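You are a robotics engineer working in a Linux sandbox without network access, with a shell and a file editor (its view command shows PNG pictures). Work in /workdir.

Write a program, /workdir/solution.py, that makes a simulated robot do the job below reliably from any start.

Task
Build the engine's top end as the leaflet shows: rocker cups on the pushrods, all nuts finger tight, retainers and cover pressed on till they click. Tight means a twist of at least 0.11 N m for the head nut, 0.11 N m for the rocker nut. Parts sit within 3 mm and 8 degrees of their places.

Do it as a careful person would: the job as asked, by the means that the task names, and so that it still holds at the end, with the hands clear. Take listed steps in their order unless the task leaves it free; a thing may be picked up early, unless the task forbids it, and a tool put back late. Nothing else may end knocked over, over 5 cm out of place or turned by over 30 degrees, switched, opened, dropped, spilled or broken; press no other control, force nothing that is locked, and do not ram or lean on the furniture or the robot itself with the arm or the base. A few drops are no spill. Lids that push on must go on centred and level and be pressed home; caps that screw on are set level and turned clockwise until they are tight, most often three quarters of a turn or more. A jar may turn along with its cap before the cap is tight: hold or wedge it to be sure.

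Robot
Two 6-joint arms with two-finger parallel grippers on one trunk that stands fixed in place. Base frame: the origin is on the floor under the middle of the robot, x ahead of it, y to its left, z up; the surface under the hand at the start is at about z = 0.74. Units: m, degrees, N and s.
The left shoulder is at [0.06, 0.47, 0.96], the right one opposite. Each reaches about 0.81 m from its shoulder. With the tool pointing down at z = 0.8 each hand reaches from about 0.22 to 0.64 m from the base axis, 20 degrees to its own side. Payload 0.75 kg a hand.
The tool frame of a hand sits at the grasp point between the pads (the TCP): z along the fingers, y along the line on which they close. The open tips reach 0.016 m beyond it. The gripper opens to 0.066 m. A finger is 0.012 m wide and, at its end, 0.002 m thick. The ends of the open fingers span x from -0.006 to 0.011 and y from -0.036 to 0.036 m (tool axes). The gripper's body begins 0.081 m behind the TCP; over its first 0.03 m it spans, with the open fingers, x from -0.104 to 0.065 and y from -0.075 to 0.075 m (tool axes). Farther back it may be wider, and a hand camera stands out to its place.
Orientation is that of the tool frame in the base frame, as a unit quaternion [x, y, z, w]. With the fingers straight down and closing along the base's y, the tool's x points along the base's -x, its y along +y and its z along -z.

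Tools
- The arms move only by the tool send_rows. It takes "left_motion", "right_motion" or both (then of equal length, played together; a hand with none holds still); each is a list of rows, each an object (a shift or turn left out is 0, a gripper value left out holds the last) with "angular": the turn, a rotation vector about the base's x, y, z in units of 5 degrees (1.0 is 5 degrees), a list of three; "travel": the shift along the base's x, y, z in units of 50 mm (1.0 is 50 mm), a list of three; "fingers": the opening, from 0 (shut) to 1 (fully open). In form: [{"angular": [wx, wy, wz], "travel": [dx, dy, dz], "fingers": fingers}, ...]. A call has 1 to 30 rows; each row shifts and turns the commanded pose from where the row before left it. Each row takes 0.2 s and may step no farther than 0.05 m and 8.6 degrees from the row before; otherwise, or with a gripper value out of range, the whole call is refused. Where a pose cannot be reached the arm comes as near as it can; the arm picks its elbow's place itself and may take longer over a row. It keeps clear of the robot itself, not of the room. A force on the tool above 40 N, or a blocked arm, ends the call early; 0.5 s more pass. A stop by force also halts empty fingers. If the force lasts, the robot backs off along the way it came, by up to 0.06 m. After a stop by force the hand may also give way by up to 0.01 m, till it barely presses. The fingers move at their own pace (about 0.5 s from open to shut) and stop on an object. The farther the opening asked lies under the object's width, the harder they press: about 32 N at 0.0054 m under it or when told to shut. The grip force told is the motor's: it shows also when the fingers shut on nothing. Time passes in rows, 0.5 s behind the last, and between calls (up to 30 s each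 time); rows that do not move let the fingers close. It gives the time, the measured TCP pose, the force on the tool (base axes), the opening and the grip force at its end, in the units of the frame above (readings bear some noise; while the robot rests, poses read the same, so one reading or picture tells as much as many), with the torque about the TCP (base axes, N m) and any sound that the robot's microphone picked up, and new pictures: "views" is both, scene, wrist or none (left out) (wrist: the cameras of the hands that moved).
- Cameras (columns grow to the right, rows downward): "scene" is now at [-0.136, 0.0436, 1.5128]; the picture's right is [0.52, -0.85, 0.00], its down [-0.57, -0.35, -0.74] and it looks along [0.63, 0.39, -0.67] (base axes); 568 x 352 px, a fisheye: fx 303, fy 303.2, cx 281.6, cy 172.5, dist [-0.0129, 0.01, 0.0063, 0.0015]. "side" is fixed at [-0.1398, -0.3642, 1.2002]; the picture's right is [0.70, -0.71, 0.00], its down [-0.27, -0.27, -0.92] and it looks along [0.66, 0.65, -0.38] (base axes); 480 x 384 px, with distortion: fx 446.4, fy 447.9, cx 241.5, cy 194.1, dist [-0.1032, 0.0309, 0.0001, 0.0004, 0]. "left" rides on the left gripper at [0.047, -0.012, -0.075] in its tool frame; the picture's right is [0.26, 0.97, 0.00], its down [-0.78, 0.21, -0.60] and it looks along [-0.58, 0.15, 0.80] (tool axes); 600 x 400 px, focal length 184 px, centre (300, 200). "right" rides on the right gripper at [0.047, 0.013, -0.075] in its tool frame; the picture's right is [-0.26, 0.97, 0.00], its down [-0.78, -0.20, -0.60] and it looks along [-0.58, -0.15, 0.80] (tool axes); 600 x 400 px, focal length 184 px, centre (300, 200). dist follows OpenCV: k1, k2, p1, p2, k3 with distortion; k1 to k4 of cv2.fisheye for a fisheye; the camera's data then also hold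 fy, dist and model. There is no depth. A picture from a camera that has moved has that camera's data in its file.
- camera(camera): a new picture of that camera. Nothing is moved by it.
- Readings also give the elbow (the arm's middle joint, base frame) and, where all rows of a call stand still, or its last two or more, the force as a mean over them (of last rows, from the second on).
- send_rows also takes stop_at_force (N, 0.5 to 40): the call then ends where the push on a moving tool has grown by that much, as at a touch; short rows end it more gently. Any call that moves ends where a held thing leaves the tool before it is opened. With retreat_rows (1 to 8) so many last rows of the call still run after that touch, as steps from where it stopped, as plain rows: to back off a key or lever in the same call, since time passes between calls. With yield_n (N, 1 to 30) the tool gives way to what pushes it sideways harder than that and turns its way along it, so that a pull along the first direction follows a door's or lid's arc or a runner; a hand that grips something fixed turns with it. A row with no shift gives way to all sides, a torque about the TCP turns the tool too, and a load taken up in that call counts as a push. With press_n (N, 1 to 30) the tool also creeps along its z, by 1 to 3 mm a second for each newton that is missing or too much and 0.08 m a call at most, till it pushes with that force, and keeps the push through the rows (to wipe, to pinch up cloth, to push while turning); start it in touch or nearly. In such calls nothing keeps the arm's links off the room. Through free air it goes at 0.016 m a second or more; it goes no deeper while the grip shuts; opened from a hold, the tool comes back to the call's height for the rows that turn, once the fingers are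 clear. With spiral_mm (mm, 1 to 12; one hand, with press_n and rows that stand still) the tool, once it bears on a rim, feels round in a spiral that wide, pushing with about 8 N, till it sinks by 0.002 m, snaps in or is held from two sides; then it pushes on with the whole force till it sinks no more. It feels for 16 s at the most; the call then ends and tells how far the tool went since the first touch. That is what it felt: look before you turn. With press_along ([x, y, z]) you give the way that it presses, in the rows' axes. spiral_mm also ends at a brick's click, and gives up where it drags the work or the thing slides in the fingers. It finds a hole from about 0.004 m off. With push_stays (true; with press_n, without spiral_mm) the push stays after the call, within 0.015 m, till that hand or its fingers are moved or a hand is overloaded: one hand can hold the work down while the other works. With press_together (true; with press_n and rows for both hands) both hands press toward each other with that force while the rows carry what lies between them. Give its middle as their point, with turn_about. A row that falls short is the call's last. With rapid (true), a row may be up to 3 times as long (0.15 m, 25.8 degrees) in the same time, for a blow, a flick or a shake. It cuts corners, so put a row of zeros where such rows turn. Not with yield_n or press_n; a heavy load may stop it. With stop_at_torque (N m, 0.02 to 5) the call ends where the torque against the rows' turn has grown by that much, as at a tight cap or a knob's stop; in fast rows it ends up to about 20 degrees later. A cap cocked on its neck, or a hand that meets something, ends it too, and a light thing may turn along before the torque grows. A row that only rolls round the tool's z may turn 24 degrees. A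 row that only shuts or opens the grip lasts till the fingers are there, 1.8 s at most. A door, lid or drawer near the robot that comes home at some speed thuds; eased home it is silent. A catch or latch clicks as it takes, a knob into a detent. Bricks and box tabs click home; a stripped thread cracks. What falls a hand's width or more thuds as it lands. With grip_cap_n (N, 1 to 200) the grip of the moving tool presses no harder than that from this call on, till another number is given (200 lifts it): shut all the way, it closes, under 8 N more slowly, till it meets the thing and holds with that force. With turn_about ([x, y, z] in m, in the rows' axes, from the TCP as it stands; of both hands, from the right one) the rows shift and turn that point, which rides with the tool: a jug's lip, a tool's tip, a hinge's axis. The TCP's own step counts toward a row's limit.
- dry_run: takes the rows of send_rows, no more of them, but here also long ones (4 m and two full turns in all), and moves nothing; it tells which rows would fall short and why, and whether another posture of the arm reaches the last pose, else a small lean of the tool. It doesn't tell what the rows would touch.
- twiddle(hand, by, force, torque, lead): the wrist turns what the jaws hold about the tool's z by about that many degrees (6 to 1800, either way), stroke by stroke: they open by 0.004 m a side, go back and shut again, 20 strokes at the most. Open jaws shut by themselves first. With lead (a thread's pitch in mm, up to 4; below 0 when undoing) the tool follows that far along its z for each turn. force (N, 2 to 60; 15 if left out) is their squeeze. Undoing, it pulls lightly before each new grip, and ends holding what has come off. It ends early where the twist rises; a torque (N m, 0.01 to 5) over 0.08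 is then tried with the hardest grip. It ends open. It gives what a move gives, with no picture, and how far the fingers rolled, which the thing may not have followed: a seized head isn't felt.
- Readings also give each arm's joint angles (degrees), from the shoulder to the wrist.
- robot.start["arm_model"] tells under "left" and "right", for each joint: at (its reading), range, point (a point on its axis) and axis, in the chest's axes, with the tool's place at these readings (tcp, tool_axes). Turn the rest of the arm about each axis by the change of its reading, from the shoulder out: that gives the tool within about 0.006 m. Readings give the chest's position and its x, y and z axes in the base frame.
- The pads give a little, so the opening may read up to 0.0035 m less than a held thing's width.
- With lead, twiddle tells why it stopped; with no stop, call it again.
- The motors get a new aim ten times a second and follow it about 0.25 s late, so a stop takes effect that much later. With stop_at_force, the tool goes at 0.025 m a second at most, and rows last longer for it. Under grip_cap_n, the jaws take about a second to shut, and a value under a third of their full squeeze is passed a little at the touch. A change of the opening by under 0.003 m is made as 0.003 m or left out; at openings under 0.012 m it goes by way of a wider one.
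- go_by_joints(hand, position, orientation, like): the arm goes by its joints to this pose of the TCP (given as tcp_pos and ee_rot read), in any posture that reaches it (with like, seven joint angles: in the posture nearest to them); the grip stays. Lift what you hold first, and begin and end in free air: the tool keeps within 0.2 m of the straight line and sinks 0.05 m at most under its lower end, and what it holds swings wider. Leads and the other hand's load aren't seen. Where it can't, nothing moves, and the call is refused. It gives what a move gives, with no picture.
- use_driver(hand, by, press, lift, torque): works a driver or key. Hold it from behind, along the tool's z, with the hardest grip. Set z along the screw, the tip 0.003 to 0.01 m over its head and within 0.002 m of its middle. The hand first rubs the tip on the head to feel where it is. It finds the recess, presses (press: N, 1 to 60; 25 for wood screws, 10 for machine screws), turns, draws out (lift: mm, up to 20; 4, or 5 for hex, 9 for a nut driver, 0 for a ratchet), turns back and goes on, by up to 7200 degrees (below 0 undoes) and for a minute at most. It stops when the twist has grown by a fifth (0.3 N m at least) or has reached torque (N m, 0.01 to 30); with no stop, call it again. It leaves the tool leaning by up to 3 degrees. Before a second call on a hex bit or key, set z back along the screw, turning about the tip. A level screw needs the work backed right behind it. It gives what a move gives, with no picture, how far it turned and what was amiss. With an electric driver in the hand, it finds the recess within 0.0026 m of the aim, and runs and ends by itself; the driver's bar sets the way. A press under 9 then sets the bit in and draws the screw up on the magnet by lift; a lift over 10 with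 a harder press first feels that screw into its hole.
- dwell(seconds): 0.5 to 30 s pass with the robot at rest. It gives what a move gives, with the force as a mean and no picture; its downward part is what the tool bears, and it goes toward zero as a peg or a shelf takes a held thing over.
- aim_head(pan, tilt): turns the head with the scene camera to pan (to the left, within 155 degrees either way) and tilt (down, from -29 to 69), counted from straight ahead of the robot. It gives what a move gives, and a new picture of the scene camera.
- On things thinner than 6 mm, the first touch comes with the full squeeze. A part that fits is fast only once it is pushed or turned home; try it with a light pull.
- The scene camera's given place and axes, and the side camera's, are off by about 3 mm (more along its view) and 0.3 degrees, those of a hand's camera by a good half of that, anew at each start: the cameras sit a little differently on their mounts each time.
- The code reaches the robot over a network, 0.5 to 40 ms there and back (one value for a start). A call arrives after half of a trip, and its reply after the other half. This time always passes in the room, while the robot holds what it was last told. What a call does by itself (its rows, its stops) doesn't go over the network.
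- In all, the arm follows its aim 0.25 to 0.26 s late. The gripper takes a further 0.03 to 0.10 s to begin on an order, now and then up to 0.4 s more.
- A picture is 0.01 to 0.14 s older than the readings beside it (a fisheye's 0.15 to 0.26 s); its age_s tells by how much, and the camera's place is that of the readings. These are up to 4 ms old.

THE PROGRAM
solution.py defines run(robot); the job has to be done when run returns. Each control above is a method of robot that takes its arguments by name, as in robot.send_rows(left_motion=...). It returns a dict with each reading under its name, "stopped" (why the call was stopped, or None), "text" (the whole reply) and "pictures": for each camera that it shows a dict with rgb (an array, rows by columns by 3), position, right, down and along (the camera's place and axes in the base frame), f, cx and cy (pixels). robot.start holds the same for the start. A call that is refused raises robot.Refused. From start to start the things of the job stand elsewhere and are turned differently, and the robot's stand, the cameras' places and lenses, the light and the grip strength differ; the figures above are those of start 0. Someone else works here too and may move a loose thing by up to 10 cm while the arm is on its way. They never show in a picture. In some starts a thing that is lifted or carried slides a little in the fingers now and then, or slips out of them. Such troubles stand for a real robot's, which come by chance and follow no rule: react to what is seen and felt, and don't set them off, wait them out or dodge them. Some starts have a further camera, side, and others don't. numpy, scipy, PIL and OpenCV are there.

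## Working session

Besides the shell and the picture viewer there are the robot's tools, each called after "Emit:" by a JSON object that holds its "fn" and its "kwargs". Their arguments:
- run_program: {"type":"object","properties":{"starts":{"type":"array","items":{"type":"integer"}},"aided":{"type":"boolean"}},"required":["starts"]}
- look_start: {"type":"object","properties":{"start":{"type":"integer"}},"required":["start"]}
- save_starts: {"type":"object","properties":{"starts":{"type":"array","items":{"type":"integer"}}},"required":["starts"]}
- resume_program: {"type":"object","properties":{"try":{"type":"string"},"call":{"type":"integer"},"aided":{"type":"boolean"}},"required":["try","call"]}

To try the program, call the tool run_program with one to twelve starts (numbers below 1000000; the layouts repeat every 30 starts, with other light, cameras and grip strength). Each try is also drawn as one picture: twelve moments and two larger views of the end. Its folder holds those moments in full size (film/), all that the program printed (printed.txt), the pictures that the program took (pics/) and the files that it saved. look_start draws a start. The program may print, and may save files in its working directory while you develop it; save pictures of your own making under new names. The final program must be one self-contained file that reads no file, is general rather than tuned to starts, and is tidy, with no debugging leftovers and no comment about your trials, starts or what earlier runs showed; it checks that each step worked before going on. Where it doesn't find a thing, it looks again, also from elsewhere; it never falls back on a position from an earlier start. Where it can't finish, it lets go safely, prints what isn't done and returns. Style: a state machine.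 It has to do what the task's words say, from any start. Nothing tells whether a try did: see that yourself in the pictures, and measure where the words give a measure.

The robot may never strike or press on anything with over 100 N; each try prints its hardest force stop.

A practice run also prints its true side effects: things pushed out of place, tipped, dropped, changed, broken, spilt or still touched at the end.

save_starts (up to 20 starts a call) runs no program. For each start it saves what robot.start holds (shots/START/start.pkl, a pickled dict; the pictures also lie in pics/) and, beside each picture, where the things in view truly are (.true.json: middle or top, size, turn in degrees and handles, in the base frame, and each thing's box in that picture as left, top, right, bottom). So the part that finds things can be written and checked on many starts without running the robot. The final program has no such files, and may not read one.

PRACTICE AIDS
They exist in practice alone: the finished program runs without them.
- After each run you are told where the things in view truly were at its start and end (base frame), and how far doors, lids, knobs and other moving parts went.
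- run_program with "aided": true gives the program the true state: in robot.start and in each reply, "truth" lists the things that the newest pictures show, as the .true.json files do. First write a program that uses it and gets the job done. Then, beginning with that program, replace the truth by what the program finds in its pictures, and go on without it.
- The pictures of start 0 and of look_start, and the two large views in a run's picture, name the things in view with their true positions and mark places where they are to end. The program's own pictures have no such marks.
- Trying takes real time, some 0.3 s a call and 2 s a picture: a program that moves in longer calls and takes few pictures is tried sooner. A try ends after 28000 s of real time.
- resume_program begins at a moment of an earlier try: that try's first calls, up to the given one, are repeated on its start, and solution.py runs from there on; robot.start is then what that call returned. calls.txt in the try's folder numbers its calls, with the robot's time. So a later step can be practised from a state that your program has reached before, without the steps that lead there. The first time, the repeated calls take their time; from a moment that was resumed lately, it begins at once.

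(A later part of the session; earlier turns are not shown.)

View /workdir/tmp/m.png

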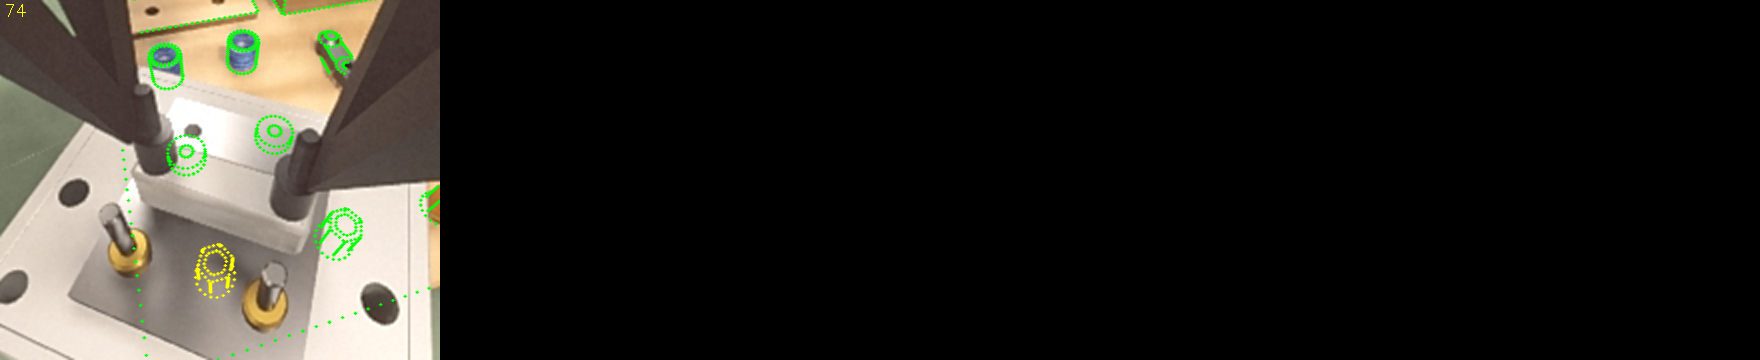

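```bash
cd /workdir; ls; ls src dev; wc -l src/*.py; cat src/a_math.py src/b_shape.py
```

```text
dev
pics
runs
shots
solution.py
src
start0
tmp
dev:
__pycache__
ba1.py
ba2.py
draw.py
ex.py
g.py
h.py
kin.py
mont.py
ov.py
par.py
plot.py
rec.py
t1.py
t2.py
t3.py
t4.py
t5.py
t6.py
t7.py
t8.py
t9.py
v.py
x1.py
x2.py
x3.py
x4.py
x5.py

src:
a_math.py
b_shape.py
c_parts.py
d_vision.py
e_arm.py
f_world.py
g_find.py
h_hand.py
i_survey.py
j_plan.py
k_work.py
   92 src/a_math.py
  125 src/b_shape.py
  196 src/c_parts.py
  198 src/d_vision.py
  159 src/e_arm.py
  167 src/f_world.py
   45 src/g_find.py
  149 src/h_hand.py
   76 src/i_survey.py
   61 src/j_plan.py
  103 src/k_work.py
 1371 total
import math

import cv2
import numpy as np
from scipy.spatial.transform import Rotation

# ------------------------------------------------------------------ poses (mm, radians)

DEG = math.pi / 180
UP = np.array([0.0, 0.0, 1.0])
norm = np.linalg.norm


def unit(v):
    return np.asarray(v, float) / (norm(v) + 1e-12)


def spin(vector):
    return cv2.Rodrigues(np.asarray(vector, float))[0]


def spin_vector(matrix):
    return Rotation.from_matrix(matrix).as_rotvec()


def frame(origin=(0, 0, 0), axes=np.eye(3)):
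    pose = np.eye(4)
    pose[:3, :3], pose[:3, 3] = axes, origin
    return pose


def flat(x=0.0, y=0.0, z=0.0, yaw=0.0):
    return frame((x, y, z), spin((0, 0, yaw)))


def inverse(pose):
    return frame(-pose[:3, :3].T @ pose[:3, 3], pose[:3, :3].T)


def carry(pose, points):
    return np.asarray(points, float) @ pose[:3, :3].T + pose[:3, 3]


def heading(pose):
    return math.atan2(pose[1, 0], pose[0, 0])


def wrap(angle, period=2 * math.pi):
    return (angle + period / 2) % period - period / 2


def difference(pose, other):
    """The shift and the turn, in the outer frame, that lead from other to pose."""
    return np.r_[pose[:3, 3] - other[:3, 3], spin_vector(pose[:3, :3] @ other[:3, :3].T)]


def nudged(pose, change):
    return frame(pose[:3, 3] + change[:3], spin(change[3:]) @ pose[:3, :3])


def lean(pose):
    return math.acos(min(1.0, max(-1.0, pose[2, 2])))


def adjoint(pose):
    """Turns a motion given in a body's own frame into the same motion in the outer frame."""
    (x, y, z), axes = pose[:3, 3], pose[:3, :3]
    result = np.zeros((6, 6))
    result[:3, :3] = result[3:, 3:] = axes
    result[:3, 3:] = np.array([[0, -z, y], [z, 0, -x], [-y, x, 0]]) @ axes
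    return result


def raised(pose, height):
    return frame(pose[:3, 3] + height * UP, pose[:3, :3])


def slack(shift, turn, about=np.eye(4)):
    """Columns of one-sigma motions of a body: shifts (mm) along and turns (degrees)
    round the axes of the frame `about`, which is given in the body's own frame."""
    axes, origin = about[:3, :3], about[:3, 3]
    columns = [np.r_[axes[:, i] * s, 0, 0, 0] for i, s in enumerate(np.broadcast_to(shift, 3)) if s]
    columns += [np.r_[np.cross(origin, axes[:, i]), axes[:, i]] * t * DEG
                for i, t in enumerate(np.broadcast_to(turn, 3)) if t]
    return np.array(columns).T


def moved(pose, motion):
    """The pose after a small motion given in the body's own frame."""
    half = spin(motion[3:] / 2)
    return pose @ frame(half @ motion[:3], half @ half)


# ------------------------------------------------------------------ shapes


class Shape:
    """What a camera can see of a thing (edges, outlines of upright cylinders) and the room it fills."""

    def __init__(self):
        self.edges = np.zeros((0, 7))      # point, direction, length
        self.outlines = np.zeros((0, 6))   # point on the axis, radius, side, length
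        self.boxes = []                    # pose, half sizes
        self.cylinders = []                # x, y, radius, bottom, top

    def line(self, a, b, step=3.0):
        a, b = np.array(a, float), np.array(b, float)
        length = norm(b - a)
        n = int(length / step + 0.63) or 1
        points = a + np.outer((np.arange(n) + 0.5) / n, b - a)
        self.edges = np.r_[self.edges, np.c_[points, np.tile(np.r_[unit(b - a), length / n], (n, 1))]]
        return self

    def path(self, corners, z, step=3.0):
        for a, b in zip(corners, list(corners[1:]) + [corners[0]]):
            self.line((*a, z), (*b, z), step)
        return self

    def rectangle(self, x0, x1, y0, y1, z, step=3.0):
        return self.path([(x0, y0), (x1, y0), (x1, y1), (x0, y1)], z, step)

    def ring(self, x, y, z, r, n=14):
        a = (np.arange(n) + 0.5) * 2 * math.pi / n
        c, s = np.cos(a), np.sin(a)
        self.edges = np.r_[self.edges, np.c_[x + r * c, y + r * s, z + 0 * a, -s, c, 0 * a, 0 * a + 2 * math.pi * r / n]]
        return self

    def solid(self, x0, x1, y0, y1, z0, z1):
        self.boxes.append((flat((x0 + x1) / 2, (y0 + y1) / 2, (z0 + z1) / 2), np.array([x1 - x0, y1 - y0, z1 - z0]) / 2))
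        return self

    def box(self, x0, x1, y0, y1, z0, z1, step=3.0, foot=True):
        self.solid(x0, x1, y0, y1, z0, z1).rectangle(x0, x1, y0, y1, z1, step)
        if foot:
            self.rectangle(x0, x1, y0, y1, z0, step)
        if z1 - z0 > 12:
            for x in (x0, x1):
                for y in (y0, y1):
                    self.line((x, y, z0), (x, y, z1), step)
        return self

    def rod(self, x, y, r, z0, z1, top=True, foot=False, step=2.0):
        self.cylinders.append((x, y, r, z0, z1))
        n = int((z1 - z0) / step + 0.63) or 1
        for side in (-1, 1):
            rows = [(x, y, z0 + (i + 0.5) * (z1 - z0) / n, r, side, (z1 - z0) / n) for i in range(n)]
            self.outlines = np.r_[self.outlines, rows]
        for z, wanted in ((z1, top), (z0, foot)):
            if wanted:
                self.ring(x, y, z, r, 12 if r < 5.2 else 24)
        return self

    def add(self, other, pose=np.eye(4), seen=True):
        """Takes in another shape that stands upright at pose."""
        if seen:
            e, o = other.edges, other.outlines
            self.edges = np.r_[self.edges, np.c_[carry(pose, e[:, :3]), e[:, 3:6] @ pose[:3, :3].T, e[:, 6]]]
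            self.outlines = np.r_[self.outlines, np.c_[carry(pose, o[:, :3]), o[:, 3:]]]
        self.boxes += [(pose @ p, h) for p, h in other.boxes]
        for x, y, r, z0, z1 in other.cylinders:
            x, y, z = carry(pose, (x, y, z0))
            self.cylinders.append((x, y, r, z, z + z1 - z0))
        return self

    def contour(self, eye):
        """Points, directions and lengths of all edges and outlines, as seen from eye."""
        o = self.outlines
        away = eye[:2] - o[:, :2]
        far = np.maximum(norm(away, axis=1), 1e-6)
        angle = np.arctan2(away[:, 1], away[:, 0]) + o[:, 4] * np.arccos(np.minimum(o[:, 3] / far, 1))
        points = o[:, :3] + o[:, 3:4] * np.c_[np.cos(angle), np.sin(angle), 0 * angle]
        return (np.r_[self.edges[:, :3], points], np.r_[self.edges[:, 3:6], np.tile(UP, (len(o), 1))],
                np.r_[self.edges[:, 6], o[:, 5] * (far > 1.3 * o[:, 3])])

    def hides(self, eye, points, grow=-0.3):
        """Which of the points lie behind this shape, seen from eye."""
        hidden = np.zeros(len(points), bool)
        for pose, half in self.boxes:
            start = (eye - pose[:3, 3]) @ pose[:3, :3]
            ray = (points - eye) @ pose[:3, :3] + 1e-9
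            a, b = (-half - grow - start) / ray, (half + grow - start) / ray
            enter, leave = np.minimum(a, b).max(1), np.maximum(a, b).min(1)
            hidden |= (enter < leave) & (enter < 1) & (leave > 0)
        if self.cylinders:
            x, y, r, z0, z1 = np.array(self.cylinders).T
            ray = (points - eye)[:, :, None] + 1e-9
            dx, dy = eye[0] - x, eye[1] - y
            aa = ray[:, 0] ** 2 + ray[:, 1] ** 2
            bb = (ray[:, 0] * dx + ray[:, 1] * dy) / aa
            root = np.sqrt(np.maximum(bb ** 2 - (dx ** 2 + dy ** 2 - (r + grow) ** 2) / aa, 0))
            a, b = (z0 - grow - eye[2]) / ray[:, 2], (z1 + grow - eye[2]) / ray[:, 2]
            enter, leave = np.maximum(-bb - root, np.minimum(a, b)), np.minimum(-bb + root, np.maximum(a, b))
            hidden |= ((enter < leave) & (enter < 1) & (leave > 0)).any(1)
        return hidden

    def skin(self):
        """Points on the edges of its solids."""
        points = [np.zeros((0, 3))]
        for pose, half in self.boxes:
            grid = np.stack(np.meshgrid(*[np.linspace(-h, h, int(h / 8) + 2) for h in half]), -1).reshape(-1, 3)
            points.append(carry(pose, grid[(abs(grid) > half - 1e-6).sum(1) >= 2]))
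        a = np.arange(8) * math.pi / 4
        for x, y, r, z0, z1 in self.cylinders:
            points += [np.c_[x + r * np.cos(a), y + r * np.sin(a), 0 * a + z] for z in np.linspace(z0, z1, int((z1 - z0) / 15) + 2)]
        return np.concatenate(points)

    def distance(self, points):
        """How far each point is from the shape; below zero inside it."""
        best = np.full(len(points), 1e6)
        for pose, half in self.boxes:
            d = abs((points - pose[:3, 3]) @ pose[:3, :3]) - half
            best = np.minimum(best, norm(np.maximum(d, 0), axis=1) + np.minimum(d.max(1), 0))
        for x, y, r, z0, z1 in self.cylinders:
            d = np.c_[np.hypot(points[:, 0] - x, points[:, 1] - y) - r, abs(points[:, 2] - (z0 + z1) / 2) - (z1 - z0) / 2]
            best = np.minimum(best, norm(np.maximum(d, 0), axis=1) + np.minimum(d.max(1), 0))
        return best
```

```bash
cd /workdir; cat src/c_parts.py src/d_vision.py
```

```text
# ------------------------------------------------------------------ the kit
# The engine's parts share their axes: x along the long side, y toward the pushrods, z up from the part's foot.

TABLE = 740.0
STUDS = [(-54, -43), (54, 43), (54, -43), (-54, 43)]
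DOWEL_HOLES = [(-54, -10), (54, -10)]
VALVES = [(-21, -24), (21, -24)]
ROCKER_STUDS = [(-21, 0), (21, 0)]
PUSHROD_HOLES = [(-21, 26), (21, 26)]
DECK = 82.0
STUD = 40.7
HEAD = 31.6


def hexagon(radius):
    return [(radius * math.cos(i * math.pi / 3), radius * math.sin(i * math.pi / 3)) for i in range(6)]


def block_shape():
    """Its origin lies on the deck."""
    shape = Shape().solid(-62, 62, -52, 52, -75, 0).rectangle(-62, 62, -52, 52, 0, 4).ring(0, -15, 0, 28.1, 40)
    shape.solid(-68.9, 68.9, -57.8, 57.8, -63, -9.5).rectangle(-68.9, 68.9, -57.8, 57.8, -9.5, 4)
    shape.solid(-88.8, 88.8, -74.2, 74.2, -DECK, -74.9).rectangle(-88.8, 88.8, -74.2, 74.2, -74.9, 5)
    for x, y in STUDS:
        shape.rod(x, y, 3.7, 0, STUD).ring(math.copysign(79.3, x), math.copysign(64.3, y), -69.9, 4.7)
    for x, y in DOWEL_HOLES:
        shape.ring(x, y, 0, 5.2)
    for x, y in PUSHROD_HOLES:
        shape.ring(x, y, 0, 3.7)
    return shape


def gasket_shape():
    shape = Shape().rectangle(-62, 62, -52, 52, 2).ring(0, -15, 2, 27.5, 40)
    shape.solid(-62, 62, 12.5, 52, 0, 2).solid(-62, 62, -52, -42.5, 0, 2)
    shape.solid(-62, -27.5, -52, 52, 0, 2).solid(27.5, 62, -52, 52, 0, 2)
    for holes, radius in ((STUDS, 4.7), (DOWEL_HOLES, 5.4), (PUSHROD_HOLES, 4.95)):
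        for x, y in holes:
            shape.ring(x, y, 2, radius)
    return shape


def head_shape():
    top = Shape().solid(-68.8, 68.8, -57.8, 57.8, -HEAD + 2, -0.55).rectangle(-68.8, 68.8, -57.8, 57.8, -0.55, 4)
    top.solid(-62, 62, -52, 52, -HEAD, 0).solid(-11, 11, -66, -57, -27, -5)
    top.solid(-34, 34, -40, 40, 0, 5.9).rectangle(-34, 34, -40, 40, 5.9).box(-27.5, 27.5, -7.45, 7.45, 5.9, 25, foot=False)
    for holes, z, radius in ((STUDS, 0, 4.5), (DOWEL_HOLES, 0, 5.3), (PUSHROD_HOLES, 5.9, 3.6)):
        for x, y in holes:
            top.ring(x, y, z, radius)
    for x, y in ROCKER_STUDS:
        top.rod(x, y, 5.9, 25, 41.5).rod(x, y, 2.75, 41.5, 57.4)
    for x, y in VALVES:
        top.rod(x, y, 6.05, 5.9, 12.6, foot=True).rod(x, y, 2.65, 12.6, 37.7)
    return Shape().add(top, flat(z=HEAD))


def nut_shape(radius, bore, height, flange=0.0):
    shape = Shape().path(hexagon(radius), height, 2).path(hexagon(bore), height, 2)
    shape.cylinders.append((0, 0, radius * 0.87, 0, height))
    for x, y in hexagon(radius):
        shape.line((x, y, 2 if flange else 0), (x, y, height), 2)
    return shape.ring(0, 0, 0.8, flange, 20) if flange else shape.path(hexagon(radius), 0, 2)


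def rocker_shape():
    shape = Shape().ring(0, 0, 12, 3.15).ring(0, 0, 12, 7.45, 20).ring(0, 25.1, 12, 7.4, 16).ring(0, 25.1, 15, 3.9)
    for side in (-1, 1):
        for z in (0, 12):
            shape.line((side * 6.4, -6, z), (side * 3.5, -30.9, z), 2).line((side * 6.4, 6, z), (side * 6.1, 21, z), 2)
    shape.line((-3.5, -30.9, 12), (3.5, -30.9, 12), 2)
    shape.cylinders += [(0, 0, 7.4, 0, 12), (0, 25.1, 7.4, 0, 12), (0, 25.1, 3.9, 0, 15)]
    return shape.solid(-3.5, 3.5, -30.9, 0, 0, 12).solid(-4.8, 4.8, -18, 0, 0, 12).solid(-6.1, 6.1, -7, 25, 0, 12)


def tray_shape():
    """Its origin lies on the board, in the middle of the row of head nuts."""
    shape = Shape().rectangle(-120.6, 126.5, -29.4, 207, 0, 6).solid(-120.6, 126.5, -29.4, 207, -10, 0)
    return shape.box(8, 113, 159.7, 200, 0, 34.7, 4).box(-111.8, -12, 159.4, 197, 0, 7, 4, foot=False)


def leaflet_shape():
    """Its origin lies in the middle of the lower edge; it leans back toward y."""
    shape = Shape()
    corners = [(-210, 0, 0), (210, 0, 0), (210, 145, 262), (-210, 145, 262)]
    for a, b in zip(corners, corners[1:] + corners[:1]):
        shape.line(a, b, 8)
    shape.boxes.append((frame((0, 75, 129), spin((math.atan2(262, 145), 0, 0))), np.array([210, 150, 0.5])))
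    return shape


def disc(radius, z, inner=0.0):
    """Points spread over a level disc or ring."""
    i = np.arange(24)
    r = np.sqrt(inner ** 2 + (radius ** 2 - inner ** 2) * (i + 0.5) / 24)
    return np.c_[r * np.cos(2.4 * i), r * np.sin(2.4 * i), 0 * r + z]


class Kind:
    """A sort of thing: how it looks, and how the fingers take it."""

    def __init__(self, name, shape, height, period=None, rest=0.0, tints=(), width=0.0, closings=None,
                 at=(0.0, 0.0), low=0.0, pinch=(3.3, 15.0), spare=12.0, force=200, tilt=0, weight=0.0):
        self.name, self.shape, self.height = name, shape, height
        self.skin = shape.skin()
        self.period = period and period * DEG    # the turn after which it looks the same; None if it is round
        self.rest = rest                         # height of its origin over the table, where it is laid out
        self.tints = tints                       # colour, points that show it, weight
        self.width = width                       # between the pads
        self.closings = closings                 # headings of the line on which the fingers close; None for any
        self.at = np.array([*at, 0.0])           # the middle of the grip, seen from above
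        self.low = low                           # how far over its origin the fingertips stay
        self.pinch = np.array([pinch[0], 0.0, pinch[1]])    # the point of the tool that comes over or on that middle
        self.spare = spare                       # the fingers come this much wider than the part
        self.force = force
        self.tilt = tilt                         # the best lean of the hand, in degrees
        self.weight = weight


BLOCK = Kind("block", block_shape(), STUD, 360, DECK, [("metal", disc(50, 0), 1), ("blue", disc(95, -75, 70), 4)])
TRAY = Kind("tray", tray_shape(), 35, 360, 10, [("wood", disc(115, 0), 1)], at=(3, 89))
LEAFLET = Kind("leaflet", leaflet_shape(), 262, 360, 0, [("paper", disc(60, 40) * (2.5, 0.3, 1), 1)])
GASKET = Kind("gasket", gasket_shape(), 2, 360, 14, [("copper", disc(55, 2), 1)],
              39.5, (90, 270), (0, 32.25), -3.5, (3.0, 12.0), 9.0, 14)
CYLINDER_HEAD = Kind("head", head_shape(), 89, 360, 0, [("metal", disc(60, HEAD), 1), ("table", disc(110, 0, 90), 0.5)],
                     55.5, (0, 180), (0, -1.5), HEAD + 8, (3.3, 12.0), 11.0, tilt=40, weight=7.0)
COVER = Kind("cover", Shape().box(-38, 38, -44, 44, 0, 74).rod(0, 0, 14, 74, 88.8, foot=True), 88.8, 180, 0,
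             [("red", disc(40, 55), 1)], 28, low=75.5, pinch=(2.0, 10.0), spare=16.0)
DOWEL = Kind("dowel", Shape().rod(0, 0, 4.9, 0, 20, foot=True), 20, width=10, low=11)
HEAD_NUT = Kind("head nut", nut_shape(7.4, 4.8, 22, 8.7), 22, 60, width=13, closings=range(30, 360, 60), low=7, pinch=(0.0, 8.0))
SPRING = Kind("spring", Shape().rod(0, 0, 9.5, 0, 21, foot=True).ring(0, 0, 21, 7.7, 20), 22, width=19.5, low=9, pinch=(2.5, 10.0))
RETAINER = Kind("retainer", Shape().rod(0, 0, 9.9, 0, 7.8, foot=True).ring(0, 0, 7.8, 3.5), 8, width=19.8, low=1.8)
PUSHROD = Kind("pushrod", Shape().rod(0, 0, 2.9, 0, 109, foot=True, step=3), 109, width=6, low=85, pinch=(3.0, 7.0), spare=14.0)
ROCKER = Kind("rocker", rocker_shape(), 15, 360, width=14.9, closings=(0, 180), low=2.5, pinch=(3.0, 12.0), spare=11.0)
ROCKER_NUT = Kind("rocker nut", nut_shape(7.95, 3.55, 14), 14, 60, width=13.8, closings=range(30, 360, 60), low=3, pinch=(0.0, 10.0))

TRAY_PLACES = {
    DOWEL: [(-87, 180), (-37, 180)],
    HEAD_NUT: [(-87, 0), (-29, 0), (29, 0), (87, 0)],
    SPRING: [(-87, 120), (-37, 120)],
    RETAINER: [(-87, 60), (-37, 60)],
    PUSHROD: [(33, 180), (88, 180)],
    ROCKER: [(23, 90.7), (68, 90.7)],
    ROCKER_NUT: [(110, 60), (110, 120)],
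}

# ------------------------------------------------------------------ the hand (tool frame)

OPEN = 66.0
TIP = 15.6
TIP_CORNERS = np.array([(-1.5, 0, TIP), (8.2, 0, TIP)])


def finger_section(z):
    """Back and front of a finger at z, and where its inner and outer face lie beyond half the gap."""
    up = TIP - z
    return -1.5 - 0.35 * up, 8.2 + 0.207 * up, 0.094 * up, 2.2 + 0.42 * up


def finger_points(levels):
    sections = [(finger_section(z), z) for z in levels]
    return np.array([(x, y, z) for (back, front, inner, outer), z in sections
                     for x in np.linspace(back, front, 4) for y in (inner, outer)])


FINGER = finger_points((TIP, 12, 8, 4, 0, -5, -10, -16, -22, -29, -36, -44, -55))
KNUCKLE = np.array([(x, y, z) for y in (7, 17, 27) for x, z in
                    ((22, -43), (28, -45), (32, -52), (31, -59), (26, -64), (26, -70), (-27, -70), (-27, -55))], float)
BODY = np.r_[np.mgrid[-104:66:13, -75:76:15, -81:-80].reshape(3, -1).T,
             np.array([(x, y, z) for z in (-110, -150, -190) for x in (-104, -50, 10, 65) for y in (-75, 0, 75)]),
             np.array([(x, y, z) for x, z in ((35, -70), (48, -66), (62, -62), (72, -80)) for y in (-34, -12, 10)])]


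def both_sides(points, gap):
    return [(points + (0, gap / 2, 0)) * (1, side, 1) for side in (-1, 1)]


def hand_points(gap):
    """Points all over the hand, and the room that each of them stands for."""
    points = np.concatenate(both_sides(FINGER, gap) + both_sides(KNUCKLE, gap) + [BODY])
    return points, np.interp(points[:, 2], (-70, -36, 0), (10, 3, 0))


def finger_shape(gap):
    """The edges of the fingers that the hand's camera sees against the room."""
    shape = Shape()
    for side in (-1, 1):
        y = gap / 2
        shape.line((-1.5, side * y, TIP), (8.2, side * y, TIP), 1.5)
        shape.line((-1.5, side * y, TIP), (-19.2, side * (y + 4.75), -35), 2.5)
        shape.line((8.2, side * (y + 2.2), TIP), (16.0, side * (y + 18.05), -22), 2.5)
    return shape


def pointing(yaw, tilt=0.0, roll=0.0):
    """Tool axes with the fingers down, the camera looking toward yaw, and the fingers leaning that way by tilt."""
    return spin(yaw * UP) @ spin((0, -tilt, 0)) @ spin((roll, 0, 0)) @ np.diag([-1.0, 1.0, -1.0])

# ------------------------------------------------------------------ seeing


# Log ratios against the table: red to green, brightness, blue to green; and how much they scatter.
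TINTS = {
    "table": ((0.0, -0.1, 0.0), (0.06, 0.35, 0.05)),
    "copper": ((0.5, 0.0, -0.25), (0.12, 0.3, 0.09)),
    "metal": ((0.11, 0.1, 0.14), (0.07, 0.3, 0.05)),
    "wood": ((0.24, 0.38, -0.13), (0.08, 0.25, 0.07)),
    "red": ((1.0, -0.6, 0.06), (0.25, 0.4, 0.12)),
    "blue": ((-0.12, -0.25, 0.44), (0.13, 0.35, 0.12)),
    "paper": ((0.07, 0.65, 0.16), (0.07, 0.13, 0.06)),
    "dark": ((0.2, -0.9, 0.16), (0.1, 0.3, 0.07)),
}


def sample(image, where):
    """Values of an image at an array of (column, row) places."""
    grid = np.ascontiguousarray(where, np.float32).reshape(len(where), -1, 2)
    values = cv2.remap(image, grid, None, cv2.INTER_LINEAR, borderMode=cv2.BORDER_CONSTANT)
    return values.reshape(where.shape[:-1] + image.shape[2:])


class Fit:
    """Where a shape was found: its pose in the camera's frame, and how well it fits."""

    def __init__(self, pose, offset, spread, support, length):
        self.pose = pose
        self.offset = offset      # from the guess, in sigmas
        self.spread = spread      # covariance of the offset
        self.support = support    # share of the visible outline that the picture bears out
        self.length = length      # of the visible outline, in pixels


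class Picture:
    def __init__(self, data):
        self.rgb = np.asarray(data["rgb"])
        self.focal = np.array([data["f"], data.get("fy", data["f"])], float)
        self.centre = np.array([data["cx"], data["cy"]], float) - 0.5
        self.fisheye = np.array(data["dist"], float) if data.get("model") == "fisheye" else None
        axes = Rotation.from_matrix(np.array([data["right"], data["down"], data["along"]]).T).as_matrix()
        self.pose = frame(np.array(data["position"]) * 1000, axes)
        self.free = np.zeros(self.rgb.shape[:2], np.uint8)
        self.free[2:-2, 2:-2] = 1
        self.colour = cv2.GaussianBlur(self.rgb.astype(np.float32), (0, 0), 0.6)
        self.du = cv2.Scharr(self.colour, cv2.CV_32F, 1, 0, scale=1 / 32)
        self.dv = cv2.Scharr(self.colour, cv2.CV_32F, 0, 1, scale=1 / 32)
        uu, vv, uv = (self.du ** 2).sum(2), (self.dv ** 2).sum(2), (self.du * self.dv).sum(2)
        self.faint = max(3.0, 2.5 * float(np.sqrt(np.percentile(uu + vv, 40))))
        self.grain = np.dstack([uu - vv, 2 * uv]) / (uu + vv + 4 * self.faint ** 2)[..., None]

    def project(self, points):
        z = np.maximum(points[..., 2:], 1.0)
        xy = points[..., :2] / z
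        if self.fisheye is not None:
            r = np.maximum(norm(xy, axis=-1, keepdims=True), 1e-9)
            t = np.arctan(r)
            xy = xy / r * t * np.polyval(np.r_[self.fisheye[::-1], 1], t * t)
        return xy * self.focal + self.centre

    def is_free(self, pixels):
        return sample(self.free, np.round(pixels)[:, None])[:, 0] > 0

    def cover(self, points, margin=2):
        """Takes the convex body round these points out of the picture's use."""
        corners = np.round(np.clip(self.project(points), -4000, 4000)).astype(np.int32)
        hull = cv2.convexHull(corners)
        cv2.fillConvexPoly(self.free, hull, 0)
        cv2.polylines(self.free, [hull], True, 0, 2 * margin)

    def outline(self, shape, pose, screens=()):
        """The visible contour points of a shape at pose: their places, their directions, and their pixel lengths."""
        eye = inverse(pose)[:3, 3]
        points, directions, lengths = shape.contour(eye)
        seen = carry(pose, points)
        pixels = self.project(seen)
        keep = np.flatnonzero((seen[:, 2] > 15) & (lengths > 0) & self.is_free(pixels))
        if len(keep):
            keep = keep[~shape.hides(eye, points[keep])]
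        for screen, place in screens:
            back = inverse(place)
            keep = keep[~screen.hides(back[:3, 3], carry(back, seen[keep]), 0.8)]
        ahead = self.project(carry(pose, points[keep] + directions[keep] * 0.1))
        return points[keep], directions[keep], norm(ahead - pixels[keep], axis=1) * 10 * lengths[keep]

    def linearise(self, pose, points, directions, motions):
        """Pixels, normals there, and how the pixels move with each of the motions."""
        pixels = self.project(carry(pose, points))
        along = self.project(carry(pose, points + directions * 0.1)) - pixels
        normals = along[:, ::-1] * (1, -1) / (norm(along, axis=1, keepdims=True) + 1e-9)
        flow = [(self.project(carry(pose, points + 1e-3 * (m[:3] + np.cross(m[3:], points)))) - pixels) * 1e3 for m in motions.T]
        return pixels, normals, np.stack(flow, 2)

    def nearest_edges(self, pixels, normals, reach):
        """For each pixel: how far along its normal the likeliest edge lies, and how clear that is (0 to 1)."""
        steps = np.arange(-reach - 0.5, reach + 0.6, 0.5)
        where = pixels[:, None] + steps[:, None] * normals[:, None]
        du, dv = sample(self.du, where), sample(self.dv, where)
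        nu, nv = normals[:, 0, None, None], normals[:, 1, None, None]
        across, along = norm(du * nu + dv * nv, axis=2), norm(du * nv - dv * nu, axis=2)
        before, here, after = across[:, :-2], across[:, 1:-1], across[:, 2:]
        clear = np.maximum(here ** 2 - 3 * along[:, 1:-1] ** 2, 0) / (here ** 2 + 2 * self.faint ** 2)
        clear *= (here >= before) & (here > after)
        place = steps[1:-1] + np.clip(0.25 * (after - before) / (2 * here - before - after + 1e-6), -0.25, 0.25)
        best = (clear * here ** 0.3 * np.exp(-(place / reach) ** 2)).argmax(1)
        rows = np.arange(len(pixels))
        return place[rows, best], clear[rows, best]

    def refine(self, shape, guess, motions, offset, screens=(), reaches=(3.0, 2.5, 2.0, 1.5)):
        """Draws the shape on to the edges near it."""
        for i, reach in enumerate(reaches):
            pose = moved(guess, motions @ offset)
            if i % 2 == 0:
                points, directions, lengths = self.outline(shape, pose, screens)
                if len(points) < 6:
                    return Fit(pose, offset, np.eye(len(offset)), 0.0, 0.0)
                share = np.minimum(lengths, 4.0)
            pixels, normals, flow = self.linearise(pose, points, directions, motions)
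            slope = np.einsum("ni,nik->nk", normals, flow)
            gap, clear = self.nearest_edges(pixels, normals, reach)
            step = np.zeros(len(offset))
            for width in (0.7 * reach, 0.45 * reach, 0.35 * reach):
                weight = share * clear / (1 + ((gap - slope @ step) / width) ** 2) ** 2
                sureness = (slope.T * weight) @ slope + np.eye(len(offset))
                step = np.linalg.solve(sureness, slope.T @ (weight * gap) - offset)
            offset = offset + step
        support = share @ (np.minimum(1.5 * clear, 1) * np.exp(-(gap - slope @ step) ** 2)) / share.sum()
        return Fit(moved(guess, motions @ offset), offset, np.linalg.inv(sureness), support, share.sum())

    def candidates(self, shape, guess, motions, screens, count):
        """Offsets, within three sigma of the guess, at which the shape's outline runs with the picture's edges."""
        points, directions, lengths = self.outline(shape, guess, screens)
        if len(points) < 6:
            return []
        pick = np.linspace(0, len(points) - 1, min(len(points), 260)).astype(int)
        share = np.minimum(lengths[pick], 4.0)
        share /= share.sum()
        pixels, normals, flow = self.linearise(guess, points[pick], directions[pick], motions)
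        doubled = np.c_[normals[:, 0] ** 2 - normals[:, 1] ** 2, 2 * normals[:, 0] * normals[:, 1]] * share[:, None]
        slope = np.einsum("ni,nik->nk", normals, flow)
        sizes, ways = np.linalg.eigh((slope.T * share) @ slope)
        sizes, ways = np.sqrt(np.maximum(sizes[::-1], 1e-9)), ways[:, ::-1]
        grain = cv2.GaussianBlur(self.grain * self.free[..., None], (0, 0), 0.8)
        beam = np.zeros((1, len(sizes)))
        for i in np.flatnonzero(sizes > 0.4):
            n = min(int(3 * sizes[i] / 1.2), 24)
            steps = np.linspace(-3, 3, 2 * n + 1) if n else np.zeros(1)
            beam = (beam[:, None] + steps[:, None] * ways[:, i]).reshape(-1, len(sizes))
            beam = beam[norm(beam, axis=1) < 3.8]
            if i:
                where = pixels + np.einsum("nik,bk->bni", flow, beam, optimize=True)
                score = (sample(grain, where) * doubled).sum((1, 2)) - 0.003 * (beam ** 2).sum(1)
                beam = beam[np.argsort(-score)[:150]]
        chosen = []
        for offset in beam:
            if len(chosen) < count and all(norm((offset - c) @ ways * sizes) > 2.2 for c in chosen):
                chosen.append(offset)
        return chosen

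    def fit(self, shape, guess, motions, screens=(), count=4):
        """The best pose of a shape near a guess; motions are the one-sigma ways in which the guess may be wrong."""
        offsets = [np.zeros(motions.shape[1])] + self.candidates(shape, guess, motions, screens, count)
        fits = [self.refine(shape, guess, motions, offset, screens) for offset in offsets]
        best = max(fits, key=lambda f: f.support - 0.003 * f.offset @ f.offset)
        return self.refine(shape, guess, motions, best.offset, screens, (2.0, 1.5))


    def tints(self, table):
        """For each colour in TINTS, how likely each pixel is to show it; table lists points that lie mostly on the table."""
        level = np.log(self.colour + 12)
        tint = level - level[..., 1:2] * (1, 0, 1)
        pixels = self.project(table)
        seen = sample(tint, pixels[self.is_free(pixels)][:, None])[:, 0]
        green = seen[:, 0] + seen[:, 2]
        tint -= np.median(seen[(green < np.percentile(green, 60)) & (seen[:, 0] < np.percentile(seen[:, 0], 50))], axis=0)
        odds = {name: np.exp(-0.5 * (((tint - middle) / width) ** 2).sum(2)) for name, (middle, width) in TINTS.items()}
        total = sum(odds.values()) + 0.02
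        return {name: (value / total).astype(np.float32) for name, value in odds.items()}

    def sweep(self, shape, camera, guess, span, step, yaws, screens=(), count=3):
        """Upright poses round a guess at which the shape's outline runs best with the picture's edges."""
        shifts = np.mgrid[-span:span + 0.1:step, -span:span + 0.1:step, 0:1].reshape(3, -1).T
        grain = cv2.GaussianBlur(self.grain * self.free[..., None], (0, 0), 0.8)
        back, found = inverse(camera), []
        for yaw in yaws:
            pose = frame(guess[:3, 3], spin(yaw * UP) @ guess[:3, :3])
            points, directions, lengths = self.outline(shape, back @ pose, screens)
            if len(points) < 6:
                continue
            pick = np.linspace(0, len(points) - 1, min(len(points), 200)).astype(int)
            _, normals, _ = self.linearise(back @ pose, points[pick], directions[pick], np.eye(6)[:, :1])
            share = np.minimum(lengths[pick], 4.0)
            doubled = np.c_[normals[:, 0] ** 2 - normals[:, 1] ** 2, 2 * normals[:, 0] * normals[:, 1]] * share[:, None]
            where = self.project(carry(back @ pose, points[pick]) + (shifts @ back[:3, :3].T)[:, None])
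            score = (sample(grain, where) * doubled).sum((1, 2)) / share.sum()
            found.append((score.max(), frame(pose[:3, 3] + shifts[score.argmax()], pose[:3, :3])))
        return [pose for _, pose in sorted(found, key=lambda f: -f[0])[:count]]
```

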